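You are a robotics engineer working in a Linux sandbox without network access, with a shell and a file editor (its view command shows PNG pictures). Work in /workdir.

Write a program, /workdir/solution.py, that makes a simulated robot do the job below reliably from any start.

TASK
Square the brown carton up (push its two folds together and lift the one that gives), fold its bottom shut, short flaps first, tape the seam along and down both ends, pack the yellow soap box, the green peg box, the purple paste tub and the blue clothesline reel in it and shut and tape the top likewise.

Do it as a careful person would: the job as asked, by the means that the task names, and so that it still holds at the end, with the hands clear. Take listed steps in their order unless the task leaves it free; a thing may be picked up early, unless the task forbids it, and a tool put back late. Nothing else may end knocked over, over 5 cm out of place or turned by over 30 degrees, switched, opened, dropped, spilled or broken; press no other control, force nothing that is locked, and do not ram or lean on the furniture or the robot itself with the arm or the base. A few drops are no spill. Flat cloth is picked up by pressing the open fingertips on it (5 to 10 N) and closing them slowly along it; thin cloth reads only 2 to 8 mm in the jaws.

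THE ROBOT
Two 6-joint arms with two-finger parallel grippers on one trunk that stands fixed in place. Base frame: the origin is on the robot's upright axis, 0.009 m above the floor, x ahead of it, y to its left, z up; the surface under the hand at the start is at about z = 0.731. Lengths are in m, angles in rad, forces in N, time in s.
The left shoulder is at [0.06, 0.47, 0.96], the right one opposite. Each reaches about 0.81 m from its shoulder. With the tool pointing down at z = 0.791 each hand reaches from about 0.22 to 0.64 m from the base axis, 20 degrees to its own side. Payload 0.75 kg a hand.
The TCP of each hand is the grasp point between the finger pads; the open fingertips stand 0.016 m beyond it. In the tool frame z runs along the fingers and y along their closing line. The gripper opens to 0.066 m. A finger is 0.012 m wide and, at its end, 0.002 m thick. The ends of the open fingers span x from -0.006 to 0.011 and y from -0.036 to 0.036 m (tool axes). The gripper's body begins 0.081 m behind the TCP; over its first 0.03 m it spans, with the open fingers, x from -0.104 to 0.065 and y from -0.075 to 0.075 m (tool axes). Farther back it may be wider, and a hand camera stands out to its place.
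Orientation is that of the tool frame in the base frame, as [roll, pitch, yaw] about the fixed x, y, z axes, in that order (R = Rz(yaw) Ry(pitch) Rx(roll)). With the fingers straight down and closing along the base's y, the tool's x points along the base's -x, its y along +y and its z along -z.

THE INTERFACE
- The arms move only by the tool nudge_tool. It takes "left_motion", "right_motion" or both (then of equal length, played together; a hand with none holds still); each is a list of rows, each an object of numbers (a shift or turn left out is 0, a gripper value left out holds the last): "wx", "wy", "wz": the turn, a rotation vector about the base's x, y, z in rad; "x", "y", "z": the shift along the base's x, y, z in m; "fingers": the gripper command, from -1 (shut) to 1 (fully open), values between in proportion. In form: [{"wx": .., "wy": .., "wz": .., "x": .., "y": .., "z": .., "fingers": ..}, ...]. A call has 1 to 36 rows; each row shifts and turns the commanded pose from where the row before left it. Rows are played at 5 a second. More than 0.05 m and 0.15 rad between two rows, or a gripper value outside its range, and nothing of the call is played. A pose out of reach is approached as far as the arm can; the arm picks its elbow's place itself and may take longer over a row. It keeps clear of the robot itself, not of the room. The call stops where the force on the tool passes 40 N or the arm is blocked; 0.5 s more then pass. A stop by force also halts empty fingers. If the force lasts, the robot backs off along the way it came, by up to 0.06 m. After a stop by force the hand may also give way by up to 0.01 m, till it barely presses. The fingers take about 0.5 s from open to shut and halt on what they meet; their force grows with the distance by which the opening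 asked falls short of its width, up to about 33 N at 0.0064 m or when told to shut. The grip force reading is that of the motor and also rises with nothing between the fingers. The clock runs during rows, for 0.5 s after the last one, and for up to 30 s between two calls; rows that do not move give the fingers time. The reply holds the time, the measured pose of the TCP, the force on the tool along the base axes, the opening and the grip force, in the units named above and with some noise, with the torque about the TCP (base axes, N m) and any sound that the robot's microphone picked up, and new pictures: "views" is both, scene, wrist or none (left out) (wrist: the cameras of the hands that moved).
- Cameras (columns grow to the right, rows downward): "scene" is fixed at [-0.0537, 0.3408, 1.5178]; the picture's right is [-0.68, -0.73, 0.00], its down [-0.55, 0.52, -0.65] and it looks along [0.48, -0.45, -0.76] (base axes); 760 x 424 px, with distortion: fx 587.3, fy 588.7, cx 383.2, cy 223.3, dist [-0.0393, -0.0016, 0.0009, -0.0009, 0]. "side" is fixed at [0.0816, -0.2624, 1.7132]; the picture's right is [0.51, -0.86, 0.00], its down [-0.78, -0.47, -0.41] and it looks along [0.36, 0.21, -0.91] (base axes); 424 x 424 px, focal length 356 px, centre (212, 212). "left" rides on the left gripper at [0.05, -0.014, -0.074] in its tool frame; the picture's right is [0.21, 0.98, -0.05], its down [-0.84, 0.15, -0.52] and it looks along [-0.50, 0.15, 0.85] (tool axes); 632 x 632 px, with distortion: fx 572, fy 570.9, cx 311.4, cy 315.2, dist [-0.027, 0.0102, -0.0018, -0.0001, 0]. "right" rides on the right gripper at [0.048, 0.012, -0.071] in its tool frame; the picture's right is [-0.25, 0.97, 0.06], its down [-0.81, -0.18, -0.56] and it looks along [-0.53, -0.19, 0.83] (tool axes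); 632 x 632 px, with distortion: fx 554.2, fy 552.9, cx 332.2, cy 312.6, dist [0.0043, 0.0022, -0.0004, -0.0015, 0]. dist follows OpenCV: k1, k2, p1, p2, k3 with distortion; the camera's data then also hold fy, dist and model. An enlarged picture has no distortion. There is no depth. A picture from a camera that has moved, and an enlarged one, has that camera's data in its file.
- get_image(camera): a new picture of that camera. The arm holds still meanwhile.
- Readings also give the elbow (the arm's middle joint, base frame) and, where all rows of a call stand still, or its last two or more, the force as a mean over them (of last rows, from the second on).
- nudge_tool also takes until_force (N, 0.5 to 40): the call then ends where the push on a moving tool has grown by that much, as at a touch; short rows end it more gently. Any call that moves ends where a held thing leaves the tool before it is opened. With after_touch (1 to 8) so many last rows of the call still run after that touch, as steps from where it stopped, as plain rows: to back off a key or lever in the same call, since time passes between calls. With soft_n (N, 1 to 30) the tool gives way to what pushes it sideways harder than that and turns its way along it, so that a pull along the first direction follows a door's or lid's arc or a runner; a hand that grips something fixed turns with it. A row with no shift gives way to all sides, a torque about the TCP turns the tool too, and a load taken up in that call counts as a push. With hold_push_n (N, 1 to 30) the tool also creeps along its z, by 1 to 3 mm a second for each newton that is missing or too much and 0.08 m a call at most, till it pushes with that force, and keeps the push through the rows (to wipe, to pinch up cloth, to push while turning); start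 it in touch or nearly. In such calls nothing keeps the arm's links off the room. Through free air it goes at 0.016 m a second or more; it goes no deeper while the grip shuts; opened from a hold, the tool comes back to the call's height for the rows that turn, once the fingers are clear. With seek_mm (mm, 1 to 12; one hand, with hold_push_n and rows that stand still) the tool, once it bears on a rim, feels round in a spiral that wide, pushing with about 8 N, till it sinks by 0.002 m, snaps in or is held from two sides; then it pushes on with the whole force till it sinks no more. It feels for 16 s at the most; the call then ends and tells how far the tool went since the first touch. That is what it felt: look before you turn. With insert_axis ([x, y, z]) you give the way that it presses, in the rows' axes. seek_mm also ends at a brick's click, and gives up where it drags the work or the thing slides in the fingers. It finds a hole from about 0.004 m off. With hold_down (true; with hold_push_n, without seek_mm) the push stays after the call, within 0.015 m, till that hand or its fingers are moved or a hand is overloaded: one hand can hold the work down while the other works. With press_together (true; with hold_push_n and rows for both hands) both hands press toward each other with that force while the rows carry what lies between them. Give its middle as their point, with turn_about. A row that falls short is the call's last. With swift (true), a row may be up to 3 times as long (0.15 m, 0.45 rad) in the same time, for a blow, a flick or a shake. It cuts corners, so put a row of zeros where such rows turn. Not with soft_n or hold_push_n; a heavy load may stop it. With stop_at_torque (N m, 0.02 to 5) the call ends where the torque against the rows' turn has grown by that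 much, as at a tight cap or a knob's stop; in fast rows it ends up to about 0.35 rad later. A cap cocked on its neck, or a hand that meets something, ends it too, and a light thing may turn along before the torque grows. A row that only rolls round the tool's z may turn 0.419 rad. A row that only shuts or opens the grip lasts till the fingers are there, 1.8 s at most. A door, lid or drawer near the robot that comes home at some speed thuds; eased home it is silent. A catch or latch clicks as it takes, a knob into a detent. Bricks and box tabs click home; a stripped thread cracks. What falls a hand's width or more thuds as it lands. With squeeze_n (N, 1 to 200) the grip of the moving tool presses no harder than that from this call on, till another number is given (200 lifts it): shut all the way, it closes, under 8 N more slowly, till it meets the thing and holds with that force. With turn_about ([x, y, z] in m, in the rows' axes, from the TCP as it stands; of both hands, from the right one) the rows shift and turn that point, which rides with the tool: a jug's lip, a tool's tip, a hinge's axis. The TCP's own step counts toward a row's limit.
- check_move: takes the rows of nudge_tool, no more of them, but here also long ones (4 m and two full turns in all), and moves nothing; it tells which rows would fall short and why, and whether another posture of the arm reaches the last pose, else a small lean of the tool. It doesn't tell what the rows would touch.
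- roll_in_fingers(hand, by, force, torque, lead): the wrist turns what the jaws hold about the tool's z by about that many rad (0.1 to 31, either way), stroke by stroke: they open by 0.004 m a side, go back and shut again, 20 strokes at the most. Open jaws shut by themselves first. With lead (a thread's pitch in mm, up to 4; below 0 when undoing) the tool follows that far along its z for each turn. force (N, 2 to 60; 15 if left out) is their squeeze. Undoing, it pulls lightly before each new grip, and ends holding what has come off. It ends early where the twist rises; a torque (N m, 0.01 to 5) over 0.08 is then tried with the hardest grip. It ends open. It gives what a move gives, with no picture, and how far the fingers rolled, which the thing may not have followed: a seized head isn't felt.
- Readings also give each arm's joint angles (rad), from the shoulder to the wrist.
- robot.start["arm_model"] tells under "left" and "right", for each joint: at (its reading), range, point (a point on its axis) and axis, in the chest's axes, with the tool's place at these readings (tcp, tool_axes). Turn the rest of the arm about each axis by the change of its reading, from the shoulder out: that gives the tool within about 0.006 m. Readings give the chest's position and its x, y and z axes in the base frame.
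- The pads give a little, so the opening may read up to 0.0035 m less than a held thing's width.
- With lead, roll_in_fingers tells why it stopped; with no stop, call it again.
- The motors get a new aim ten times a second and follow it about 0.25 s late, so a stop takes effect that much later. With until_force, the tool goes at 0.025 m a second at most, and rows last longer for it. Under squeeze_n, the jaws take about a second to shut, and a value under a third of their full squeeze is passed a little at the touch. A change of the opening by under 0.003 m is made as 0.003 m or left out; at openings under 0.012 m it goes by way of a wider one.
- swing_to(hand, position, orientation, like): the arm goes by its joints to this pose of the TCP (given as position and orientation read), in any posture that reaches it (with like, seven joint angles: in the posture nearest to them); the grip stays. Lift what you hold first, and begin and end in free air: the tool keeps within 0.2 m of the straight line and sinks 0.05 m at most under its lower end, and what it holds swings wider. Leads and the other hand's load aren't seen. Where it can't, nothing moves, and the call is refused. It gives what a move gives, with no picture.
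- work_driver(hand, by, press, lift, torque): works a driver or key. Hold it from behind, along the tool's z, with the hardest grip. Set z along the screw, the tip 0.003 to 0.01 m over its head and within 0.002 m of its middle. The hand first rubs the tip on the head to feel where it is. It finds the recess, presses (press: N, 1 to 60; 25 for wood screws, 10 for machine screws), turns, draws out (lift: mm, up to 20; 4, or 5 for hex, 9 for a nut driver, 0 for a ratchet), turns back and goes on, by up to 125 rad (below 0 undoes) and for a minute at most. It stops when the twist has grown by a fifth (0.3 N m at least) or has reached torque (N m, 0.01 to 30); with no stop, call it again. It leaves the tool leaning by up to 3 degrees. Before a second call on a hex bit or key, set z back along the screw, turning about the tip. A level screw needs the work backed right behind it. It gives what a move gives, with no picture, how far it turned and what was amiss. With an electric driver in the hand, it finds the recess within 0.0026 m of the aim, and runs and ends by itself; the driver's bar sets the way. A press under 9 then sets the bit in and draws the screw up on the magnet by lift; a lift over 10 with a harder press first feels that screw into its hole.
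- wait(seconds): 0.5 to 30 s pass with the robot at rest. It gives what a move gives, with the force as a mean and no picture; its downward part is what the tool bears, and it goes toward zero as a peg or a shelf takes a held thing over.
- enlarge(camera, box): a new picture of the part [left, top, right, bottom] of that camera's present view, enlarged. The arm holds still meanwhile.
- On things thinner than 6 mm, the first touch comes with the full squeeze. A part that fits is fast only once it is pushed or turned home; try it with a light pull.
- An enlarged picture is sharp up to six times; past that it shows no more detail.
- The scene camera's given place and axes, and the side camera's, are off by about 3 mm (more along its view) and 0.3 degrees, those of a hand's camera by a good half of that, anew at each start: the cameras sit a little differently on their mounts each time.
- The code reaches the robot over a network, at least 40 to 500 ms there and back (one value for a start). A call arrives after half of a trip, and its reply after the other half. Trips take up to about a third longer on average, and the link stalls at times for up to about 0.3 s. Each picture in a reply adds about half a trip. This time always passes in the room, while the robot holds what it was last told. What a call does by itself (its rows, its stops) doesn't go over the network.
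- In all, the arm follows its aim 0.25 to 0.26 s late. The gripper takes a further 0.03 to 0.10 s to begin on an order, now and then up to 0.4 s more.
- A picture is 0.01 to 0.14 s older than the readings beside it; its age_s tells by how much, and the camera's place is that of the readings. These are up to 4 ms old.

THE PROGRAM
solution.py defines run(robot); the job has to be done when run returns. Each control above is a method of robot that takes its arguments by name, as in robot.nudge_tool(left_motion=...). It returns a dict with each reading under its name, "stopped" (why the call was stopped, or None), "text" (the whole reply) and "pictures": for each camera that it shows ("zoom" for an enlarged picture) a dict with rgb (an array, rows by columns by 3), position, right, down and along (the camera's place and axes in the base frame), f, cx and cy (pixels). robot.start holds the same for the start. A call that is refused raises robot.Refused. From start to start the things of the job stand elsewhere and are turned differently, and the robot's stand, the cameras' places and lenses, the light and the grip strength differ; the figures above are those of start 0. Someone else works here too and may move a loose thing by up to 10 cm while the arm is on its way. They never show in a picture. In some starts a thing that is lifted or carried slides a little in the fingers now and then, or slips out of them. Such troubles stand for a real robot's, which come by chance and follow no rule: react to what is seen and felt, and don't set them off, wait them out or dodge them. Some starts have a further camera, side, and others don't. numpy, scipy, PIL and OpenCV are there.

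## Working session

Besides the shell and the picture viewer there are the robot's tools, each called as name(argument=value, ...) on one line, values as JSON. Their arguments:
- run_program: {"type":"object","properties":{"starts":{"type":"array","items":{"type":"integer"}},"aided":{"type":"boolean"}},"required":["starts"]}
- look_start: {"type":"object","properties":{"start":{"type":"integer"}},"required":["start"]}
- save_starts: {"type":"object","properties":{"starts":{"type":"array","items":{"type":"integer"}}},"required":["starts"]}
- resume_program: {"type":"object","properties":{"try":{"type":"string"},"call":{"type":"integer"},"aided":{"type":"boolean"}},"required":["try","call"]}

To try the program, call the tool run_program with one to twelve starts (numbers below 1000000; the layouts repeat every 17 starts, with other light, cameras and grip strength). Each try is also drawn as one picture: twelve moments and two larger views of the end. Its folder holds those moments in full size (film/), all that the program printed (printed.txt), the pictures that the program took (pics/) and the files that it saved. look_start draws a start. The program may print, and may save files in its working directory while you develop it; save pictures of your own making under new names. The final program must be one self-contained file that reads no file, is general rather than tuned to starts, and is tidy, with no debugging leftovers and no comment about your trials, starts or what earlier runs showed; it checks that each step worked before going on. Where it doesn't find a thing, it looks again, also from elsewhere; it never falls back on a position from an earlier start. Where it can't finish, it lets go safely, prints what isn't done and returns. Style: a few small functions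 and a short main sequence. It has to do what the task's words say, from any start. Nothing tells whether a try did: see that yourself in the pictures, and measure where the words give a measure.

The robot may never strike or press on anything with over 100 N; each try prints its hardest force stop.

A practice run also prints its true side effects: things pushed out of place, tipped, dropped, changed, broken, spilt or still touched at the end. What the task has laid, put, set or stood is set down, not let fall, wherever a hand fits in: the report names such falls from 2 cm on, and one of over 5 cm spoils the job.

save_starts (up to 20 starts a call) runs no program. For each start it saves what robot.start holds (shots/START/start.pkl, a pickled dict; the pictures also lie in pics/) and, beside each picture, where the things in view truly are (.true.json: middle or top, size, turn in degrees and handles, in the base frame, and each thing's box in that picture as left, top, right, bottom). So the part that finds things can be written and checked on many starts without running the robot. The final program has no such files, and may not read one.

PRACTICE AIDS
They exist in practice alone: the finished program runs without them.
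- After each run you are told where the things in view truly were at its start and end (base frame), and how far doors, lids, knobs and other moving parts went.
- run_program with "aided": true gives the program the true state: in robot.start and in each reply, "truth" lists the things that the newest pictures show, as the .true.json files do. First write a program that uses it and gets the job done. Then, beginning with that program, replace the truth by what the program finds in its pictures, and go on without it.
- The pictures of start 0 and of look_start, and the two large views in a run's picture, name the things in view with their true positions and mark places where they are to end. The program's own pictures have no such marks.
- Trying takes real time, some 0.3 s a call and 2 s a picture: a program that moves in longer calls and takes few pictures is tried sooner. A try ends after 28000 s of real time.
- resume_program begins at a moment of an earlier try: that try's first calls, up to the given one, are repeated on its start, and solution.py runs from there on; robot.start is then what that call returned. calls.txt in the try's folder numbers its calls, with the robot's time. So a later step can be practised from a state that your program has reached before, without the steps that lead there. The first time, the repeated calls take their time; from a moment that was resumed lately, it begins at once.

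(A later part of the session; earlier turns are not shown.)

```bash
cd /workdir && cat dev/vision.py
```

```text
from core import *

# ---------------------------------------------------------------- seeing

COLOURS = dict(grey=(0, 0), table=(-.25, -.15), brown=(.22, -.36), orange=(.5, -.8), red=(.85, -.25),
               yellow=(.17, -1.), green=(-.65, -.38), blue=(-.4, .5), purple=(.33, .55))
SHELF_EDGE = vec(.178, 0, .835)
FACETS = 20
BRIGHT = 90
CHROMAS = np.float32(list(COLOURS.values()))


def twist(values):
    """A small change of pose: a shift and a rotation vector."""
    return pose(values[:3], Rotation.from_rotvec(values[3:6]).as_matrix())


def colour_distances(chroma):
    return np.stack([np.hypot(chroma[..., 0] - red, chroma[..., 1] - blue) for red, blue in CHROMAS])


def sample(image, uv):
    """The image's values at the pixel positions uv; 0 outside it."""
    return ndimage.map_coordinates(image, [uv[..., 1], uv[..., 0]], order=1)


def covers(balls, eye, rays):
    """Which rays from the eye pass through one of the balls, or close by."""
    centres, radii = balls[0][0] - eye, balls[1]
    far = norm(centres, axis=1)
    sines = (radii + np.minimum(.08 * far, .03)) / far
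    return (unit(rays) @ unit(centres[sines < .9]).T > np.sqrt(1 - sines[sines < .9] ** 2)).any(-1)


def screened(eye, points, blocks):
    """Which points lie behind one of the blocks, as seen from the eye."""
    hit = np.zeros(points.shape[:-1], bool)
    for T, half in blocks:
        half = np.r_[half[:3 - len(half)], half]
        start, way = (eye - T[:3, 3]) @ T[:3, :3], (points - eye) @ T[:3, :3] + 1e-9
        enter, leave = np.sort([(-half - start) / way, (half - start) / way], 0)
        hit |= enter.max(-1, initial=0) < leave.min(-1, initial=1)
    return hit


class View:
    """A picture, freed of distortion and colour cast, as the logarithms of red and of blue over green."""

    def __init__(self, camera, picture):
        self.camera = camera
        self.T = pose(picture['position'], np.transpose([picture[axis] for axis in ('right', 'down', 'along')]))
        self.focal, self.centre = vec(picture['f'], picture.get('fy', picture['f'])), vec(picture['cx'], picture['cy']) - .5
        lens = np.vstack([np.c_[np.diag(self.focal), self.centre], Z])
        self.rgb = cv2.undistort(np.asarray(picture['rgb']), lens, vec(*picture.get('dist', [0] * 5)))
        light = np.log(cv2.GaussianBlur(self.rgb.astype(np.float32), (0, 0), 1) + 4)
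        self.chroma = light[..., ::2] - light[..., 1:2]
        for _ in range(4):
            some = self.chroma[::6, ::6]
            nearest = colour_distances(some).argmin(0)
            casts = [np.median(some[nearest == i], 0) - CHROMAS[i] for i in range(3) if np.mean(nearest == i) > .02]
            self.chroma -= np.mean(casts or [0], 0).astype(np.float32)
        self.hidden, self.blocks = np.zeros(light.shape[:2], bool), {}

    def project(self, points, T=None):
        T = self.T if T is None else T
        local = (points - T[:3, 3]) @ T[:3, :3]
        return local[..., :2] / np.maximum(local[..., 2:], .005) * self.focal + self.centre

    def hide(self, arms):
        """Marks where the arms' balls and the robot's shelf lie in the picture."""
        rows, columns = np.mgrid[4:self.hidden.shape[0]:8, 4:self.hidden.shape[1]:8]
        rays = np.dstack([(np.dstack([columns, rows]) - self.centre) / self.focal, np.ones(rows.shape)]) @ self.T[:3, :3].T
        x, _, z = self.T[:3, 3] - SHELF_EDGE - .008
        covered = [rays @ (-z, 0, x) > 0] + [covers(balls, self.T[:3, 3], rays) for balls in arms]
        self.hidden = cv2.resize(np.uint8(np.any(covered[int(x > 0):], 0)), self.hidden.shape[::-1]) > 0

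    def hulls(self, solids):
        """The area that the convex solids cover, and the corners that bound each, counted through all solids."""
        mask, hulls, first = np.zeros(self.hidden.shape, np.uint8), [], 0
        for solid in solids:
            depth = (solid - self.T[:3, 3]) @ self.T[:3, 2] - .015
            cuts = [(a * db - b * da) / (db - da) for (a, da), (b, db) in
                    product(zip(solid[depth > 0], depth[depth > 0]), zip(solid[depth <= 0], depth[depth <= 0]))]
            if depth.max() > 0:
                uv = self.project(np.vstack([solid[depth > 0], *cuts])).astype(np.float32)
                hull = cv2.convexHull(uv, returnPoints=False)[:, 0]
                cv2.fillConvexPoly(mask, np.int32(uv[hull] * 8), 1, shift=3)
                hulls += [] if cuts else [first + hull]
            first += len(solid)
        return mask, hulls

    def evidence(self, colours, rivals=()):
        """For each pixel: 1 if it has one of the colours, -1 if not, 0 on the robot and on rivals of like colour."""
        distances = colour_distances(self.chroma)
        wanted = np.isin(list(COLOURS), colours.split())
        evidence = np.clip((distances[~wanted].min(0) - distances[wanted].min(0)) / .1, -1, 1)
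        evidence[self.hidden & (distances.argmin(0) == 0) & (self.rgb[..., 0] < BRIGHT)] = 0
        evidence[(cv2.dilate(self.hulls(rivals)[0], np.ones((7, 7))) > 0) & (evidence > 0)] = 0
        return evidence


class Outline:
    """Points along the outline of convex solids in a view, with their outward normals."""

    def __init__(self, view, solids, screens=()):
        mask, hulls = view.hulls(solids)
        corners = view.project(np.concatenate(solids))
        ends = np.concatenate([np.c_[hull, np.roll(hull, -1)] for hull in hulls] + [np.zeros((0, 2), int)])
        along = corners[ends[:, 1]] - corners[ends[:, 0]]
        spans = norm(np.subtract(*np.concatenate(solids)[ends.T]), axis=1)
        counts = np.r_[0, np.cumsum(np.minimum(norm(along, axis=1) / 5, spans / .003))]
        at = np.interp(np.arange(.2, counts[-1]), counts, np.arange(len(counts)))
        self.ends, self.share = ends[at.astype(int)], at[:, None] % 1
        normals = unit(along[at.astype(int)] @ [[0, -1], [1, 0]])
        uv = view.project(self.points(solids))
        keep = sample(1. - mask, uv + 3 * normals) * sample(1. - mask, uv + 7 * normals) > .9
        keep &= ~screened(view.T[:3, 3], self.points(solids), screens)
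        self.ends, self.share, self.uv, self.normals = self.ends[keep], self.share[keep], uv[keep], normals[keep]
        self.scale = view.focal[0] / ((self.points(solids) - view.T[:3, 3]) @ view.T[:3, 2])
        self.slack = np.hypot(.001 * self.scale, .003 * view.focal[0])

    def points(self, solids):
        corners = np.concatenate(solids)
        return corners[self.ends[:, 0]] * (1 - self.share) + corners[self.ends[:, 1]] * self.share

    def match(self, evidence, reach):
        """Finds, up to `reach` metres across the outline, where the evidence drops."""
        pixels = np.clip(reach * self.scale, 2 * self.slack + 1, 90)[:, None]
        steps = np.arange(-int(pixels.max(initial=0)) - 5, int(pixels.max(initial=0)) + 6)
        across = sample(evidence, self.uv[:, None] + steps[:, None] * self.normals[:, None])
        smooth = ndimage.uniform_filter1d(across, 3)
        drop = np.minimum(smooth[:, 2:-8], -smooth[:, 8:-2]) - .2 * np.abs(across[:, 5:-5])
        drop = np.where(np.abs(steps[5:-5]) <= pixels, drop - .3 * np.abs(steps[5:-5]) / pixels, -1)
        best = np.arange(len(drop)), drop.argmax(1) + 5
        self.found = drop.max(1) > .25
        self.shift = steps[best[1]] + 2.5 * ndimage.uniform_filter1d(across, 5)[best]
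        middle = len(steps) // 2
        self.wrong = ~self.found & ((smooth[:, middle - 4] < -.5) | (smooth[:, middle + 4] > .5))

    def misses(self, uv):
        return (((uv - self.uv) * self.normals).sum(1) - self.shift)[self.found]


class Thing:
    """A thing's pose, the numbers of its form, and its shape: for each set of colours, convex solids."""

    def __init__(self, name, shape, T, form=(), rivals=()):
        self.name, self.shape, self.T, self.form, self.rivals = name, shape, T, vec(*form), rivals
        self.hand = self.grip = self.home = self.backdrop = None
        self.astray = False

    def layers(self, change=None):
        T, form = (self.T, self.form) if change is None else self.changed(change)
        return {colours: [place(T, solid) for solid in solids] for colours, solids in self.shape(*form).items()}

    def changed(self, change):
        """The pose and form after a change, whose axes are those of the hand that holds the thing, else the base's."""
        frame = self.T @ self.grip if self.hand else pose(self.T[:3, 3])
        return frame @ twist(change) @ inv(frame) @ self.T, self.form + change[6:6 + len(self.form)]

    def solids(self):
        return sum(self.layers().values(), [])

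    def corners(self):
        return np.concatenate(self.solids())

    def blocks(self, whole=True):
        """One block round the whole thing, or one round each of its solids."""
        solids = list(self.shape(*self.form).values())[-1]
        for solid in [np.vstack(solids)] if whole else solids:
            T, half = block(self.T, solid.min(0), solid.max(0))
            yield T, half[1:] if len(solid) == 2 * FACETS else half

    def outline(self, view, solids, others=True):
        """The outline of solids of this thing, as far as neither its own parts nor other things hide it."""
        screens = [screen for name, blocks in view.blocks.items() if others and name != self.name for screen in blocks]
        return Outline(view, solids, screens + [(self.T @ T, half) for T, half in SCREENS.get(self.name, ())])

    def clues(self, views):
        rivals = [solid for rival in self.rivals for solid in rival.solids()]
        clues = [(view, colours, view.evidence(colours, rivals)) for view in views for colours in self.layers()]
        for view, colours, evidence in clues[1::2] if self.backdrop else ():  # in a glare the tape looks brown
            glare = view.evidence(colours + ' brown', [solid for thing in self.backdrop for solid in thing.solids()])
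            evidence[(glare > 0) & (view.rgb[..., 0] > BRIGHT)] = 1
        for view, _, evidence in clues if self.name in GOODS else ():
            lettering = int(.005 * view.focal[0] / norm(self.T[:3, 3] - view.T[:3, 3])) * 2 + 1
            evidence[:] = cv2.morphologyEx(evidence, cv2.MORPH_CLOSE, np.ones((lettering, lettering)))
        return clues

    def search(self, views, radius, turns, margin):
        """Shifts and turns the thing on the table to where its outline best parts its colours from the others."""
        steps = np.arange(-radius, radius + 1e-6, margin)
        shifts = np.array([(x, y, 0) for x in steps for y in steps])
        clues, options = self.clues(views), []
        for turn in np.radians(turns):
            layers, score = self.layers(np.r_[0, 0, 0, 0, 0, turn, 0 * self.form]), -.1 * norm(shifts, axis=1)
            for view, colours, evidence in clues:
                line = self.outline(view, layers[colours], False)
                few = slice(None, None, len(line.uv) // 50 + 1)
                points = shifts[:, None] + line.points(layers[colours])[few]
                out = margin * line.normals[few] @ view.T[:3, :2].T
                inner, outer = (sample(evidence, view.project(points + s * out)) for s in (-1, 1))
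                score = score + (2 * inner - outer).sum(1) / max(len(out), 25)
            options.append((score.max(), *shifts[score.argmax()], 0, 0, turn))
        self.T = self.changed(np.r_[max(options)[1:], 0 * self.form])[0]

    def fit(self, views, spread, reach=.02, cameras=None):
        """Fits the outline to the views; gives the share of it that is confirmed.

        `spread` tells how uncertain the shift, the turn and each number of the form are. Any further entries belong to
        the function `cameras`, which puts the views where such numbers say.
        """
        own = 6 + len(self.form)
        spread = np.r_[spread, np.full(max(0, own - len(spread)), .004 * (self.name in GOODS))]
        scales, clues = np.diag(spread)[spread > 0], self.clues(views)
        x = np.zeros(len(scales))

        def arrange(x):
            if cameras:
                cameras((x @ scales)[own:])
            return self.layers(x @ scales)

        def residuals(x):
            layers = arrange(x)
            return np.concatenate([line.misses(view.project(line.points(layers[colours])))
                                   for line, (view, colours, _) in zip(lines, clues)])

        for span in np.r_[np.geomspace(reach, .004, 6), .003, .003]:
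            layers = arrange(x)
            lines = [self.outline(view, layers[colours]) for view, colours, _ in clues]
            for line, clue in zip(lines, clues):
                line.slack[:] = 1 if cameras and not self.hand else line.slack
                line.match(clue[2], span)
            misses, step = residuals(x), 0 * x
            slopes = np.transpose([(residuals(x + d) - misses) / 1e-4 for d in 1e-4 * np.eye(len(x))])
            slack, scale = np.hstack([(line.slack[line.found], line.scale[line.found]) for line in lines])
            for tolerance in np.outer((3, 2, 1, 1, 1), np.maximum(span * scale / 4, slack)):
                weighted = slopes.T / (4 * slack * (1 + ((misses + slopes @ step) / tolerance) ** 2)) ** 2
                step = -np.linalg.solve(weighted @ slopes + np.eye(len(x)), weighted @ misses + x)
            x = x + step
        arrange(x)
        self.T, self.form = self.changed(x @ scales)
        for line, clue in zip(lines, clues):
            line.match(clue[2], .003 if cameras else .006)
        found, wrong = (sum(getattr(line, kind).sum() for line in lines) for kind in ('found', 'wrong'))
        return found / (found + wrong + 5)


# ---------------------------------------------------------------- the things' shapes

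def cuboid(low, high):
    return np.array(list(product(*zip(low, high))), float)


def cylinder(x, y, radius, low, high):
    angles = np.arange(FACETS) * 2 * np.pi / FACETS
    return np.array([(x + radius * np.cos(a), y + radius * np.sin(a), z) for a in angles for z in (low, high)])


def carton_shape(shear, *flaps):
    """The origin is amid the upper opening, y runs along the seam. The flaps' angles go far, left, near, right."""
    solids = []
    for i, angle in enumerate(flaps[:4]):
        short = i % 2
        middle = rot(Z, 90 * i + shear * (1 - short)) @ vec((.085, .12)[short], 0, -.0505)
        wall = pose(middle, rot(Z, 90 * i + shear * short)) @ pose(.002 * X)
        half, high = ((.12, .0505), (.085, .0465))[short]
        solids.append(place(wall, cuboid((-.002, -half - .001, -high), (.002, half + .001, high))))
        flap = cuboid((-.002, .003 - half, 0), (.002, half - .003, .086))
        solids.append(place(wall @ pose(high * Z, rot(Y, -angle)), flap))
        solids.append(place(wall @ pose(-high * Z, rot(Y, 180 + flaps[4])), flap))
    return {'brown orange': solids}


def gun_shape():
    """The origin is amid the handle, x runs toward the roller, and z is up as the gun lies."""
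    handle = np.vstack([cuboid((-x, -y, -z), (x + .009, y, z)) for x, y, z in (.0575, .0075, .0135) + .003 * np.eye(3)])
< truncated lines 278-307 >
...))]}
ROLL, ROLLER = vec(.1265, .026, 0), vec(.234, -.033, 0)
ON_TABLE = (.02, .02, .003, 0, 0, .1)
IN_HAND = (.005, .002, .005, .1, .15, .12)
OF_HAND = (.005, .005, .005, .03, .03, .03)
SURE = .5


class Bench(Motion):
    """The robot with its cameras and with what it knows of the things on the table."""

    def __init__(self, robot):
        super().__init__(robot)
        self.first = {camera: View(camera, picture) for camera, picture in robot.start['pictures'].items()}
        self.fixed = [camera for camera in self.first if camera not in HANDS]
        self.mounts = {hand: inv(self.reading(hand)) @ self.first[hand].T for hand in HANDS}
        self.errors = {camera: np.zeros(6) for camera in self.first}
        self.things, self.walls, self.table, self.edge = {}, [], None, None
        for view in self.first.values():
            self.register(view)

    def register(self, view):
        view.given = self.joints(view.camera) - self.arms[view.camera].offset if view.camera in HANDS else view.T
        self.locate(view)
        view.hide([arm.balls(self.joints(hand), self.width(hand)) for hand, arm in self.arms.items()])
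        view.blocks = self.screens()
        return view

    def screens(self):
        """The blocks of each thing that may hide another."""
        return {name: list(thing.blocks(False)) for name, thing in self.things.items() if name not in ('board', 'leaflet')}

    def locate(self, view):
        """Puts a view's camera where it truly was, as far as the robot's errors are known."""
        error = twist(self.errors[view.camera])
        if view.camera in HANDS:
            arm = self.arms[view.camera]
            view.T = arm.tool(view.given + arm.offset) @ self.mounts[view.camera] @ error
        else:
            view.T = pose(view.given[:3, 3]) @ error @ pose(R=view.given[:3, :3])

    def view(self, camera, thing=None):
        """A new picture; that of a fixed camera is enlarged round the thing."""
        if thing and camera in self.fixed:
            uv = self.first[camera].project(thing.corners())
            margin = 50 if thing.hand else 20
            box = np.clip([uv.min(0) - margin, uv.max(0) + margin], 0, self.first[camera].hidden.shape[::-1]).astype(int)
            if np.ptp(box, axis=0).min() > 30:
                picture = self.call('enlarge', camera=camera, box=box.ravel().tolist())['pictures']['zoom']
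                return self.register(View(camera, picture))
        return self.register(View(camera, self.call('get_image', camera=camera)['pictures'][camera]))

    def views(self, thing, enlarged=True):
        """New pictures from the fixed cameras and from the hands' cameras that face the thing."""
        for held in filter(lambda t: t.hand, self.things.values()):
            held.T = self.measured(held.hand) @ inv(held.grip)
        hands = [hand for hand in HANDS if hand == thing.hand
                 or np.mean(unit(place(inv(self.measured(hand) @ self.mounts[hand]), thing.corners()))[:, 2] > .85) > .2]
        return [self.view(camera, enlarged and thing) for camera in self.fixed + hands]

    def room(self, *but):
        """The obstacles: the table, the wall, the robot's shelf and the things not held; what is named may be touched."""
        blocks = [block(np.eye(4), (0, -1.2, .5), (1.5, 1.2, self.table - .01 * ('table' in but))),
                  block(pose(SHELF_EDGE), (-.5, -.6, -.06), (0, .6, 0))]
        for name, thing in self.things.items():
            if name == 'leaflet':
                blocks.append(block(thing.T @ pose(R=rot(Y, 28.7)), (0, -.21, 0), (.03, .21, .3)))
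            elif name not in but and not thing.hand:
                blocks += thing.blocks(name != 'gun')
        return blocks + self.walls

    def map_table(self, views):
        """Finds the table's edge from its colour and from the things on it; its right end touches a wall."""
        grid = np.insert(np.dstack(np.mgrid[.1:1.1:.01, -1.2:.6:.01]), 2, self.table, 2)
        bare = sum(sample(view.evidence('table'), view.project(grid)) for view in views) > 0
        points = [grid[ndimage.binary_opening(bare, iterations=3)]] + [thing.corners() for thing in self.things.values()]
        self.edge = cv2.convexHull(np.float32(np.vstack(points)[:, :2]))
        corners, ahead = cv2.approxPolyDP(self.edge, .015, True)[:, 0], self.things['leaflet'].T[:2, 0]
        start, (x, y) = max(zip(corners, np.roll(corners, -1, 0) - corners), key=lambda side: side[1] @ ahead - .8 * norm(side[1]))
        self.walls = [block(pose((*start, 0), turn_about(Z, np.arctan2(y, x))), (-.6, -.3, 0), (1, 0, 2))]

    def crowding(self, thing, enough, overhang=0, but=()):
        """The cost of a thing's standing over the table's edge or near to something else."""
        corners = thing.corners()
        points = np.vstack([corners + s / 4 * (np.roll(corners, n, 0) - corners) for s, n in product(range(4), (1, 2))])
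        inside = min(cv2.pointPolygonTest(self.edge, corner[:2], True) for corner in corners)
        return 300 * (max(0, -inside - overhang) + max(0, enough - block_distance(points, self.room(thing.name, *but)[1:]).min()))

    def best_place(self, thing, places, costs):
        """Of (cost, pose) pairs, the pose of the thing at which the sum of what `costs` yields is least."""
        now, best = thing.T, (np.inf, None)
        for total, thing.T in sorted(places, key=lambda p: p[0]):
            terms = costs(thing.T)
            while total < best[0] and (term := next(terms, None)) is not None:
                total += term
            best = min(best, (total, thing.T), key=lambda b: b[0])
        if best[1] is not None: thing.T = best[1]; print('   place', thing.name[:6], (thing.T[:2, 3] * 1e3).round(), round(np.degrees(np.arctan2(thing.T[1, 0], thing.T[0, 0]))), round(best[0], 1), np.round(list(costs(thing.T)), 1))  # dev
        thing.T = now
        if best[1] is None:
            raise Failed(f'there is no place for the {thing.name}')
        return best[1]

    def rate(self, hand, candidates, opening, but=('carton',), enough=.01):
        """The cost of the best of the strokes."""
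        return self.choose(hand, candidates, self.room(*but), opening, None, enough)[0]

    def go(self, hand, candidates, opening=None, but=('carton',), enough=.01, other=None):
        """Takes a hand to the start of the best stroke, which may touch the things named in `but`; gives the stroke."""
        _, stroke, path = self.choose(hand, candidates, self.room(*but), opening, other, enough)
        if path is None:
            raise Failed(f'the {hand} hand cannot reach its work')
        idle = self.arms[HANDS[hand == 'left']]
        if not (idle.mass or idle.push.any()) and apart(self.arms[hand].balls(path), self.other(hand)).min() < .015:
            import traceback; print('   park', idle.name, round(1e3 * apart(self.arms[hand].balls(path), self.other(hand)).min()), *[f.name for f in traceback.extract_stack()[-4:-2]])  # dev
            self.park(idle.name)
        if opening not in (None, self.arms[hand].opening):
            self.grip({hand: opening})
        self.travel(hand, path[0], self.room())
        return stroke

    def park(self, hand):
        """Takes a hand out of the way, to its own side."""
        side = self.arms[hand].side
        places = [(0, [pose((x, .42 * side, 1.05), aim(-20 * side, 70))]) for x in (.3, .36)]
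        self.travel(hand, self.choose(hand, places, self.room())[2][0], self.room())

    def onward(self, hand, candidates):
        """The best of the strokes on the carton that the hand can go straight on to."""
        stroke = self.choose(hand, candidates, self.room('carton'), enough=.01, from_here=True)[1]
        if stroke is None:
            raise Failed(f'the {hand} hand cannot reach its work')
        return stroke

    def approach(self, hand, thing, strokes, opening):
        """Goes to the start of one of the strokes() on a thing, and again if the thing is then seen elsewhere."""
        for _ in range(4):
            stroke, before = self.go(hand, strokes(), opening, (thing.name,), .003), thing.T
            try:
                if self.look(thing) < .01:
                    return list(thing.T @ inv(before) @ stroke)
            except Failed:
                self.find(hand, thing, .14, range(-45, 46, 9))
        raise Failed(f'the {thing.name} does not stay in its place')

    def drag(self, hand, thing, spot, end, force):
        """Sets the fingertips on or behind a thing, at a spot given in its frame, and draws them to the point `end`."""
        def strokes():
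            start = place(thing.T, spot)
            way = (start + .05 * Z, *np.linspace(start, end, 4), end + .05 * Z)
            return [((90 - down) / 10, [tip_at(p, aim(-self.arms[hand].side * azimuth, down)) for p in way])
                    for azimuth, down in product((0, 25, 50, 90), (90, 75, 60, 45, 35))]

        stroke = self.approach(hand, thing, strokes, 0)
        self.follow({hand: stroke[1:-1]}, 8, .03, -force * Z)
        self.move({hand: stroke[-1:]}, .05, push={hand: NONE})
        thing.T = pose(end - place(thing.T, spot)) @ thing.T
        self.discover(thing, self.views(thing, False), .08, range(-30, 31, 6))
        self.look(thing)

    def watch(self, hand, thing, turn=0, roll=0, down=50, distance=.4):
        """Takes a hand to where its camera sees the thing and where it hides little of it from the fixed cameras."""
        arm, corners, candidates = self.arms[hand], thing.corners(), []
        x, y, _ = corners.mean(0) - arm.shoulder
        screens = [screen for name, blocks in self.screens().items() if name != thing.name for screen in blocks]
        for more_turn, more_down, nearer in product((0, -20, 20, -40, 40), (0, -15, 15, -30), (0, .08, -.08)):
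            R = aim(np.degrees(np.arctan2(y, x)) + turn + more_turn, down + more_down, roll + 90)
            T = pose(corners.mean(0), R) @ pose((nearer - distance) * Z, rot(X, -2)) @ inv(self.mounts[hand])
            q = arm.postures(T)[0]
            if not np.isnan(q).any():
                eyes = [self.first[camera].T[:3, 3] for camera in self.fixed]
                hidden = np.mean([covers(arm.balls(q), eye, corners - eye) for eye in eyes])
                hidden += screened(place(T, self.mounts[hand][:3, 3]), corners, screens).mean()
                candidates.append((abs(more_turn) / 40 + abs(more_down) / 40 + abs(nearer) * 5 + 4 * hidden, [T]))
        self.go(hand, candidates, .066, (), .04, self.other(hand))

    def calibrate(self, views):
        """Finds the joints' offsets and the cameras' true places from views of the flat carton."""
        def cameras(values):
            values = values.reshape(-1, 6)
            self.errors = dict(zip(self.errors, values[2:]))
            for arm, offset in zip(self.arms.values(), values):
                arm.q, arm.offset = arm.q + offset - arm.offset, offset
            for view in [*views, *self.first.values()]:
                self.locate(view)

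        spread = [(.01, .01, .006, 0, 0, .03) + (0,) * 6] + 2 * [(.01, .01, .01, .025, .025, .025)]
        spread += [np.repeat((.0017, .003) if camera in HANDS else (.004, .005), 3) for camera in self.errors]
        return self.things['carton'].fit(views, np.concatenate(spread), .06, cameras)

    def discover(self, thing, views, radius, turns, forms=()):
        """Searches the views for a thing on the table; gives the share of its outline that is confirmed."""
        thing.search(views, radius, turns, np.clip(np.ptp(thing.corners(), axis=0).max() / 25, .008, .015))
        self.things[thing.name] = thing
        return thing.fit(views, ON_TABLE + forms)

    def find(self, hand, thing, radius, turns, forms=()):
        """Looks for a thing from one place after another."""
        centre, form = thing.T, thing.form
        for turn, down in ((0, 65), (40, 50), (-40, 50)):
            self.watch(hand, thing, turn, down=down)
            if self.discover(thing, self.views(thing, False), radius, turns, forms) > SURE:
                return
            thing.T, thing.form = centre, form
        raise Failed(f'the {thing.name} is not to be seen')

    def look(self, thing, forms=(), spread=ON_TABLE):
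        """Sees anew where a thing is, also if it has been moved; gives how far it is from where it was expected."""
        before = thing.T, thing.form
        expected = thing.corners()
        if thing.fit(self.views(thing), spread + forms, .03) < SURE:
            thing.T, thing.form = before
            if self.discover(thing, self.views(thing, False), .12, range(-30, 31, 10), forms) < SURE:
                thing.T, thing.form = before
                raise Failed(f'the {thing.name} is not as expected')
        return norm(thing.corners() - expected, axis=1).mean()

    def carry(self, hand, thing, mass, mass_at=NONE):
        """Makes the thing that a hand has shut on that hand's load."""
        thing.hand, thing.grip = hand, inv(thing.T) @ self.measured(hand)
        self.arms[hand].mass, self.arms[hand].mass_at = mass, place(inv(thing.grip), mass_at)

    def check_grip(self, thing, push_at=NONE, guesses=()):
        """Sees how a thing lies in the fingers; gives the tool's pose in its frame, less the arm's present error."""
        def cameras(values):
            errors.append(tool @ twist(values) @ inv(tool))
            for view in filter(lambda v: v.camera != arm.name, views):
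                self.locate(view)
                view.T = inv(errors[-1]) @ view.T

        def fitted(grip):
            thing.T, thing.grip = tool @ inv(grip), grip
            return thing.fit(views, np.r_[IN_HAND, 0 * thing.form, OF_HAND], .03, cameras), thing.T, errors[-1]

        arm, errors = self.arms[thing.hand], []
        if self.width(thing.hand) < .012:
            raise Failed(f'the {thing.name} is not in the hand')
        views, tool = self.views(thing), self.measured(thing.hand)
        for view in views:
            view.hidden &= view.camera != arm.name or thing.name in GOODS
        _, thing.T, error = max(map(fitted, (thing.grip, *guesses)), key=lambda seen: seen[0])
        thing.q = _  # dev
        thing.grip, corners = inv(thing.T) @ tool, thing.corners()
        plates = [place(thing.T @ T, cuboid(-half, half)) for T, half in SCREENS.get(thing.name, ())]
        arm.load = np.insert(place(inv(tool), np.vstack([corners[::len(corners) // 50 * 2 + 1], *plates])), 3, .003, 1)
        arm.push_at, thing.T = place(inv(thing.grip), push_at), error @ thing.T
        return inv(thing.T) @ tool

    def release(self, thing, opening, height):
        """Lets go of a thing, which comes to stand at the given height."""
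        arm = self.arms[thing.hand]
        thing.T, thing.hand = level(arm.tool() @ inv(thing.grip), height), None
        arm.load, arm.mass, arm.push, arm.push_at = np.zeros((0, 4)), 0., NONE, .016 * Z
        self.grip({arm.name: min(opening, .066)}, squeeze_n=200)
```

```bash
cd /workdir && cat dev/core.py
```

```text
from contextlib import suppress
from functools import partial
from itertools import product

import cv2
import numpy as np
from numpy.linalg import inv, norm
from scipy import ndimage
from scipy.spatial.transform import Rotation

# ---------------------------------------------------------------- geometry

X, Y, Z = np.eye(3)
NONE = np.zeros(3)
HANDS = ('left', 'right')


class Failed(Exception):
    """A step could not be done or did not work."""


def vec(*values):
    return np.array(values, float)


def unit(v):
    return np.asarray(v, float) / norm(v, axis=-1, keepdims=True)


def shorten(v, length):
    return v * length / max(length, norm(v))


def rot(axis, degrees):
    return Rotation.from_rotvec(unit(axis) * np.radians(degrees)).as_matrix()


def rotvec(R):
    return Rotation.from_matrix(R).as_rotvec()


def pose(p=(0, 0, 0), R=np.eye(3)):
    """4 x 4 transforms from positions and rotations."""
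    T = np.zeros(np.broadcast_shapes(np.shape(p)[:-1], np.shape(R)[:-2]) + (4, 4))
    T[..., :3, :3], T[..., :3, 3], T[..., 3, 3] = R, p, 1
    return T


def place(T, points):
    return np.asarray(points, float) @ T[:3, :3].T + T[:3, 3]


def aim(azimuth, down, roll=0):
    """Tool axes with the fingers toward `azimuth` and `down` degrees below level; at roll 0 its x is underneath."""
    return rot(Z, azimuth) @ rot(Y, 90 + down) @ rot(Z, roll)


def tip_at(p, R):
    """The tool pose that has the fingertips at p."""
    return pose(np.asarray(p, float) - .016 * R[:, 2], R)


def heading(T):
    return np.degrees(np.arctan2(-T[0, 1], T[1, 1]))


def level(T, height):
    """The upright pose over or under T at the given height."""
    return pose((*T[:2, 3], height), rot(Z, heading(T)))


def blend(A, B, s):
    """Poses at the fractions s of the straight way from A to B."""
    s = np.asarray(s, float)[:, None]
    turn = Rotation.from_rotvec(s * rotvec(B[:3, :3] @ A[:3, :3].T)).as_matrix()
    return pose(A[:3, 3] + s * (B[:3, 3] - A[:3, 3]), turn @ A[:3, :3])


def block(T, low, high):
    """An obstacle: the box between two corners, given in the frame T."""
    return T @ pose((vec(*low) + high) / 2), (vec(*high) - low) / 2


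def block_distance(points, blocks):
    """Signed distance from each point to the nearest block; one with only a radius and a half height is a cylinder."""
    best = np.full(points.shape[:-1], 1.)
    for T, half in blocks:
        d = np.abs((points - T[:3, 3]) @ T[:3, :3])
        d = (d if len(half) == 3 else np.stack([norm(d[..., :2], axis=-1), d[..., 2]], -1)) - half
        best = np.minimum(best, norm(np.maximum(d, 0), axis=-1) + np.minimum(d.max(-1), 0))
    return best


# ---------------------------------------------------------------- arms

UPPER, FORE, HAND, CRANK = .3058, .3, .1998, .1966
LIMITS = np.array([[-3., -1.78, .12, -3., -1.79, -3.], [3., 1.19, 3.05, 3., 2.15, 3.]])
FRICTION = vec(.005, .0085, .0085, .0016, .0025, .004)
SOFTNESS = vec(.0125, .006, .006, .0125, .0125, .035)
PALM = np.array([[x, y, -.098, .021] for x in (-.012, .012) for y in (-.056, -.02, .02, .056)]
                + [[x, y, -.09, .012] for x in (-.018, .018) for y in (-.068, .068)]
                + [[-.092, 0, -.112, .033], [-.05, 0, -.125, .025], [0, 0, -.135, .038], [0, 0, -.17, .036]])
FINGER = np.array([[0, .002, .011, .005], [0, .005, -.002, .009], [0, .007, -.02, .014],
                   [-.015, .009, -.043, .016], [.015, .009, -.043, .016], [0, .008, -.068, .02]])


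def turn_about(axis, angles):
    return Rotation.from_rotvec(np.reshape(angles, (-1, 1)) * axis).as_matrix().reshape(np.shape(angles) + (3, 3))


class Arm:
    """Kinematics, droop and outline of one arm, and where it was last sent."""

    def __init__(self, name):
        self.name = name
        self.side = 1 if name == 'left' else -1
        self.shoulder = vec(.06, .47 * self.side, .96)
        self.signs = vec(-self.side, 1, 1, -self.side, 1, -self.side)
        self.q = self.sent = self.sure = self.holds_seam = None
        self.offset, self.lead = np.zeros(6), np.zeros(6)
        self.opening, self.push, self.push_at = .066, NONE, .016 * Z
        self.load, self.mass, self.mass_at = np.zeros((0, 4)), 0., NONE

    def links(self, q):
        """Tool pose, elbow and wrist at the joint angles q."""
        base = turn_about(Z, q[..., 0])
        elbow = self.shoulder + UPPER * (base @ turn_about(Y, q[..., 1] + CRANK))[..., 2]
        fore = base @ turn_about(Y, q[..., 1] + q[..., 2])
        wrist = elbow + FORE * fore[..., 2]
        R = fore @ turn_about(Z, q[..., 3]) @ turn_about(Y, q[..., 4]) @ turn_about(Z, q[..., 5])
        return pose(wrist + HAND * R[..., 2], R), elbow, wrist

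    def tool(self, q=None):
        return self.links(self.q if q is None else q)[0]

    def postures(self, T):
        """Both wrist postures for each tool pose; NaN where it is out of reach."""
        d = T[..., :3, 3] - HAND * T[..., :3, 2] - self.shoulder
        r = norm(d, axis=-1)
        near = np.clip(r, .1, UPPER + FORE - .004)
        waist, slope = np.arctan2(d[..., 1], d[..., 0]), np.arccos(d[..., 2] / r)
        upper = slope - np.arccos((UPPER ** 2 + near ** 2 - FORE ** 2) / (2 * UPPER * near)) - CRANK
        fore = slope + np.arccos((FORE ** 2 + near ** 2 - UPPER ** 2) / (2 * FORE * near))
        M = np.swapaxes(turn_about(Z, waist) @ turn_about(Y, fore), -1, -2) @ T[..., :3, :3]
        bend = np.where(r == near, np.arccos(np.clip(M[..., 2, 2], -1, 1)), np.nan)
        return np.stack([np.stack([waist, upper, fore - upper, np.arctan2(s * M[..., 1, 2], s * M[..., 0, 2]), s * bend,
                                   np.arctan2(s * M[..., 2, 1], -s * M[..., 2, 0])], -1) for s in (1, -1)], -2)

    def trace(self, poses, q):
        """The joint path that follows the poses without a jump from q on, or None."""
        options = self.postures(poses)
        if np.isnan(options).any():
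            return None
        path = []
        for pair in options:
            steps = (pair - q + np.pi) % (2 * np.pi) - np.pi
            q = q + steps[np.argmin(np.abs(steps).sum(1))]
            path.append(q)
        path = np.array(path)
        return path if (path > LIMITS[0]).all() and (path < LIMITS[1]).all() else None

    def droop(self, q):
        """How far the soft joints yield to the weight of the arm and its load, and to its push."""
        T, elbow, wrist = self.links(q + 1e-5 * np.eye(7, 6))
        own = .027 * elbow[:, 2] + .033 * wrist[:, 2] + .007 * T[:, 2, 2]
        work = 9.81 * self.mass * T[:, 2] @ np.r_[self.mass_at, 1] + T[:, :3] @ np.r_[self.push_at, 1] @ self.push
        return ((own[6] - own[:6]) + SOFTNESS * (work[6] - work[:6])) / 1e-5

    def give(self):
        """The matrix of how far the point of push yields to a newton."""
        points = self.tool(self.q + 1e-5 * np.eye(7, 6))[:, :3] @ np.r_[self.push_at, 1]
        J = (points[:6] - points[6]).T / 1e-5
        return J * SOFTNESS @ J.T

    def strain(self, q):
        """The torque with which the load's weight would swivel it between the pads."""
        R = self.tool(q)[..., :3, :3]
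        return 9.81 * self.mass * R[..., 2, :] @ np.cross(Y, self.mass_at - .01 * Z)

    def balls(self, q, opening=None):
        """Centres and radii of balls that cover the fingers, the hand, its load and the arm."""
        half = (self.opening if opening is None else opening) / 2
        fingers = [(FINGER + [0, half, 0, 0]) * [1, s, 1, 1] for s in (1, -1)]
        local = np.vstack(fingers + [PALM, [[.052, -.013 * self.side, -.078, .016]], self.load])
        T, elbow, wrist = self.links(np.atleast_2d(q))
        centres = np.einsum('nij,kj->nki', T[:, :3, :3], local[:, :3]) + T[:, None, :3, 3]
        s = np.linspace(0, 1, 7)[:, None]
        limbs = [wrist[:, None] * (1 - s) + elbow[:, None] * s, elbow[:, None] * (1 - s[1:]) + self.shoulder * s[1:]]
        return np.concatenate([centres] + limbs, 1), np.r_[local[:, 3], np.full(11, .04), .06, .08]


def apart(a, b):
    """Least distance between two sets of balls at each point of a path."""
    return (norm(a[0][:, :, None] - b[0][:, None], axis=-1) - a[1][:, None] - b[1]).min((1, 2))


def gap(balls, blocks, other=None):
    """Least clearance, at each point of a path, from the blocks, from the own upper arm and from other balls."""
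    centres, radii = balls
    own = apart((centres[:, :-13], radii[:-13]), (centres[:, -5::2], radii[-5::2])) - .04
    least = np.minimum((block_distance(centres, blocks) - radii).min(1), own)
    return least if other is None else np.minimum(least, apart(balls, other) - .01)


def fine(strokes):
    """Cuts the hands' equally long lists of poses into short steps; also gives the indices of the corners."""
    out = {hand: [poses[0][None]] for hand, poses in strokes.items()}
    corners = [0]
    for i in range(1, len(next(iter(strokes.values())))):
        size = max(max(norm(s[i][:3, 3] - s[i - 1][:3, 3]) / .012,
                       norm(rotvec(s[i][:3, :3] @ s[i - 1][:3, :3].T)) / .06) for s in strokes.values())
        n = int(size) + 1
        for hand, s in strokes.items():
            out[hand].append(blend(s[i - 1], s[i], np.arange(1, n + 1) / n))
        corners.append(corners[-1] + n)
    return {hand: np.concatenate(parts) for hand, parts in out.items()}, corners


class Motion:
    """Plans and plays the motions of both arms."""

    def __init__(self, robot):
        self.robot = robot
        self.reply, self.heard = robot.start, ''
        self.arms = {hand: Arm(hand) for hand in HANDS}
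        self.random = np.random.default_rng(0)
        for hand in HANDS:
            self.resync(hand)

    def call(self, name, **arguments):
        reply = getattr(self.robot, name)(**arguments)
        if 'left_position' in reply:
            self.reply = reply
        self.heard += str(reply.get('heard', ''))
        return reply

    def rest(self, seconds):
        for _ in range(seconds // 20):
            self.call('wait', seconds=20)

    def reading(self, hand):
        return pose(self.reply[hand + '_position'], Rotation.from_euler('xyz', self.reply[hand + '_orientation']).as_matrix())

    def joints(self, hand):
        """The true joint angles: the readings corrected by the motors' offsets."""
        arm = self.arms[hand]
        return np.delete(self.reply[hand + '_joint angles'], 2) * arm.signs + arm.offset

    def measured(self, hand):
        return self.arms[hand].tool(self.joints(hand))

    def force(self, hand):
        return vec(*self.reply[hand + '_ft_force'])

    def width(self, hand):
        return self.reply[hand + '_grip_width']

    def tool(self, hand):
        return self.arms[hand].tool()

    def other(self, hand):
        arm = self.arms[HANDS[hand == 'left']]
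        return arm.balls(arm.q)

    def resync(self, hand):
        """After a stop the arm's command is what holds it where it was measured."""
        arm = self.arms[hand]
        arm.q, arm.lead, arm.push = self.joints(hand), np.zeros(6), NONE
        arm.sent, arm.sure = arm.tool(arm.q - arm.offset - arm.droop(arm.q)), False

    def halted(self, moving):
        """A stop ends what both arms were told; one that was not moving takes up its push again."""
        before = {hand: (arm.q, arm.push) for hand, arm in self.arms.items() if hand not in moving and arm.push.any()}
        for hand in HANDS:
            self.resync(hand)
        for hand, (q, push) in before.items():
            self.play({hand: np.array([self.arms[hand].q, q])}, push={hand: push})

    def swing(self, hand, q):
        """Sends an arm in free air outright to a nearby posture. False if that was refused or stopped."""
        arm = self.arms[hand]
        motors = q - arm.offset - arm.droop(q)
        T = arm.tool(motors)
        try:
            reply = self.call('swing_to', hand=hand, position=T[:3, 3].tolist(),
                              orientation=Rotation.from_matrix(T[:3, :3]).as_euler('xyz').tolist(),
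                              like=np.insert(motors * arm.signs, 2, 0).tolist())
        except self.robot.Refused:
            return False
        arm.q, arm.sent, arm.lead, arm.sure = q, T, np.zeros(6), True
        if reply['stopped']:
            self.halted([hand])
        return arm.sure

    def play(self, paths, corners=None, speed=.2, grip=None, push=None, **options):
        """Plays equally long joint paths, leading them by the joints' droop and friction. False if it was stopped."""
        cost = 1e-6
        for hand, path in paths.items():
            T = self.arms[hand].tool(path)
            turn = norm(rotvec(T[1:, :3, :3] @ np.swapaxes(T[:-1, :3, :3], 1, 2)), axis=1)
            shift = norm(np.diff(T[:, :3, 3], axis=0), axis=1)
            cost = np.maximum(cost, np.max([shift / min(speed / 5, .034), turn / min(speed * 1.2, .1),
                                            np.abs(np.diff(path, axis=0)).max(1) / .12], 0))
        pushes = {hand: (self.arms[hand].push, (push or {}).get(hand, self.arms[hand].push)) for hand in paths}
        cost = np.maximum(cost, max(norm(b - a) for a, b in pushes.values()) / 2.5 / len(cost))
        clock = np.r_[0, np.cumsum(cost)]
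        marks = clock[[0, -1] if corners is None else corners]
        ticks = np.concatenate([np.linspace(a, b, int(b - a) + 2)[1:] for a, b in zip(marks, marks[1:])])
        for part in np.array_split(ticks, (len(ticks) + 35) // 36):
            rows = {hand + '_motion': [] for hand in paths}
            for (hand, path), tick in product(paths.items(), part):
                self.arms[hand].push = np.average(pushes[hand], 0, (clock[-1] - tick, tick))
                q = np.array([np.interp(tick, clock, joint) for joint in path.T])
                rows[hand + '_motion'].append(self.row(hand, q, (grip or {}).get(hand)))
            reply = self.call('nudge_tool', **rows, **options)
            if reply['stopped']:
                self.halted(paths)
                if 'left the tool' in reply['text'] and any(self.arms[hand].mass for hand in paths):
                    raise Failed('a thing has slipped out of the fingers')
                return False
            if 'out of reach' in reply['text']:
                for hand in paths:
                    self.resync(hand)
                return False
        return True

    def row(self, hand, q, opening):
        """The row of nudge_tool that takes the arm on to q."""
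        arm = self.arms[hand]
        arm.lead = np.clip(arm.lead + .7 * (q - arm.q), -FRICTION, FRICTION)
        T = arm.tool(q - arm.offset - arm.droop(q) + arm.lead)
        shift, turn = shorten(T[:3, 3] - arm.sent[:3, 3], .049), shorten(rotvec(T[:3, :3] @ arm.sent[:3, :3].T), .149)
        row = dict(zip(('x', 'y', 'z', 'wx', 'wy', 'wz'), map(float, np.r_[shift, turn])))
        arm.q, arm.sent = q, pose(arm.sent[:3, 3] + shift, Rotation.from_rotvec(turn).as_matrix() @ arm.sent[:3, :3])
        if opening is not None:
            arm.opening, row['fingers'] = opening, float(np.clip(opening / .033 - 1, -1, 1))
        return row

    def move(self, strokes, speed=.12, **options):
        """Straight moves through the given poses, both hands in step. False if it was stopped."""
        count = max(map(len, strokes.values()))
        poses, corners = fine({hand: [self.tool(hand), *s] + [s[-1]] * (count - len(s)) for hand, s in strokes.items()})
        paths = {hand: self.arms[hand].trace(poses[hand], self.arms[hand].q) for hand in poses}
        if any(path is None for path in paths.values()):
            raise Failed('a pose is out of reach')
        return self.play(paths, corners, speed, **options)

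    def press(self, push, **options):
        """Changes the forces with which the hands push where they stand."""
        return self.move({hand: [self.tool(hand)] for hand in push}, push=push, **options)

    def leave(self, hand, T, *shifts):
        """Ends a hand's push and moves it away by the shifts, which are given in the axes of T."""
        if self.arms[hand].push.any():
            self.press({hand: NONE})
        self.arms[hand].holds_seam = False
        self.move({hand: [pose(T[:3, :3] @ shift) @ self.tool(hand) for shift in shifts]})

    def lag(self, hand):
        """From where the point of push is to where it should be."""
        at = self.arms[hand].push_at
        return place(self.tool(hand), at) - place(self.measured(hand), at)

    def follow(self, strokes, limit=8., speed=.06, bear=NONE, **options):
        """Moves pose by pose with the force `bear`, and across it with a limited push that makes up for the lag."""
        across = np.eye(3) - np.outer(bear, bear) / max(bear @ bear, 1e-9)
        for i in range(max(map(len, strokes.values()))):
            push = {}
            for hand in strokes:
                arm = self.arms[hand]
                more = np.linalg.solve(arm.give() + .0012 * np.eye(3), across @ self.lag(hand))
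                push[hand] = bear + shorten(across @ (arm.push + more), limit)
            if not self.move({hand: [s[min(i, len(s) - 1)]] for hand, s in strokes.items()}, speed, push=push, **options):
                return False
        return True

    def settle(self, hand):
        """Creeps against the joints' friction till the fingertips truly are as high as they should be."""
        height = place(self.tool(hand), .016 * Z)[2]
        for _ in range(16):
            error = height - place(self.measured(hand), .016 * Z)[2]
            print(f'{error * 1e3:.1f}', end=' ')  # dev
            if abs(error) < .0005:
                return
            self.move({hand: [pose(np.copysign(max(.6 * abs(error), .0008), error) * Z) @ self.tool(hand)]})

    def grip(self, openings, **options):
        rows = {hand + '_motion': [self.row(hand, self.arms[hand].q, w) for _ in range(3)] for hand, w in openings.items()}
        if self.call('nudge_tool', **rows, **options)['stopped']:
            self.halted(())

    def choose(self, hand, candidates, blocks, opening=None, other=None, enough=.025, from_here=False):
        """Of (cost, stroke) pairs, the stroke that the arm follows best; gives its cost, poses and joint path."""
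        arm, best = self.arms[hand], (np.inf, None, None)
        for cost, stroke in sorted(candidates, key=lambda c: c[0]):
            if cost >= best[0]:
                break
            poses = fine({hand: [arm.tool()] * from_here + stroke})[0][hand]
            for q in [arm.q] if from_here else arm.postures(poses[0]):
                path = arm.trace(poses, q)
                if path is None:
                    continue
                total = (cost + 20 * max(0, .15 - np.min([path - LIMITS[0], LIMITS[1] - path]))
                         + 4 * max(0, np.abs(np.diff(path, axis=0)).max(initial=0) - .2) + .05 * np.abs(q - arm.q).max()
                         + 20 * max(0, .3 - np.abs(path[:, 4]).min())
                         + np.interp(norm(arm.links(path)[2] - arm.shoulder, axis=1).max(), (.58, .592, .602), (0, 1.2, 5)))
                if total < best[0]:
                    total += 200 * max(0, enough - gap(arm.balls(path, opening), blocks, other).min())
                if total < best[0]:
                    best = total, stroke, path
        return best

    def swept(self, hand, poses):
        """The balls that an arm fills on its way through the poses."""
        arm = self.arms[hand]
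        path = arm.trace(fine({hand: [arm.tool()] + poses})[0][hand], arm.q)
        centres, radii = arm.balls(arm.q if path is None else path[::3])
        return centres.reshape(1, -1, 3), np.tile(radii, len(centres)) - .01

    def route(self, hand, goal, blocks):
        """A joint path to the posture `goal` that keeps clear of the blocks and the other arm and spares the grip."""
        arm, other = self.arms[hand], self.other(hand)
        ends = np.array([arm.q, goal])
        spare, strains = gap(arm.balls(ends), blocks, other), np.r_[-.13, .13, arm.strain(ends)]

        def line(a, b):
            return np.linspace(a, b, int(np.max(np.abs(b - a) / vec(.03, .03, .04, .08, .08, .1))) + 2)

        def free(a, b):
            path = line(a, b)
            if np.ptp(np.r_[strains, arm.strain(path)]) > np.ptp(strains) + .01:
                return False
            away = np.abs((path[:, None] - ends) * vec(1, 1, 1, .4, .4, .4)).max(2)
            needed = np.minimum(.03, (spare - .003 + .06 * away).min(1))
            return all((gap(arm.balls(path[k::4]), blocks, other) > needed[k::4]).all() for k in (0, 2, 1, 3) if k < len(path))

        trees = [[(arm.q,)], [(goal,)]]
        chain = (arm.q, goal) if free(arm.q, goal) else None
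        for attempt in range(1500):
            if chain:
                return np.concatenate([line(a, b) for a, b in zip(chain, chain[1:])])
            grown, far = trees[attempt % 2], trees[1 - attempt % 2]
            q = ends[0] + np.repeat(self.random.random(2), 3) * (ends[1] - ends[0]) - vec(0, .3, .1, 0, 0, 0)
            q = np.clip(q + self.random.normal(size=6) * vec(.2, .2, .2, .3, .4, .3) * min(2.5, .5 + attempt / 80), *LIMITS)
            branch = min(grown, key=lambda b: norm(b[-1] - q) + .3 * len(b))
            q = next((p for p in (q, (q + 2 * branch[-1]) / 3) if free(branch[-1], p)), None)
            if q is not None:
                grown.append(branch + (q,))
                twig = min(far, key=lambda b: norm(b[-1] - q))
                if free(q, twig[-1]):
                    chain = (grown[-1] + twig[::-1])[::-1 if attempt % 2 else 1]
        raise Failed(f'the {hand} arm finds no free way')

    def travel(self, hand, goal, blocks, speed=.2):
        """Takes the arm through free air to the posture `goal`; it swings by its joints where the wrist is straight."""
        arm = self.arms[hand]

        def cover(part):
            if abs(part[0, 4]) < .15 and all(self.swing(hand, q) for q in part[::-8][::-1]):
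                return True
            return self.play({hand: np.vstack([arm.q, part[np.abs(part - arm.q).sum(1).argmin():]])}, speed=speed)

        for _ in range(3):
            path = self.route(hand, goal, blocks)
            parts = np.split(path, np.flatnonzero(np.diff(np.abs(path[:, 4]) < .15)) + 1)
            if all(map(cover, parts)) and np.abs(self.joints(hand) - goal).max() < .8:
                if not arm.sure:
                    self.swing(hand, goal)
                return
            self.resync(hand)
        raise Failed(f'the {hand} arm does not get to its place')
```

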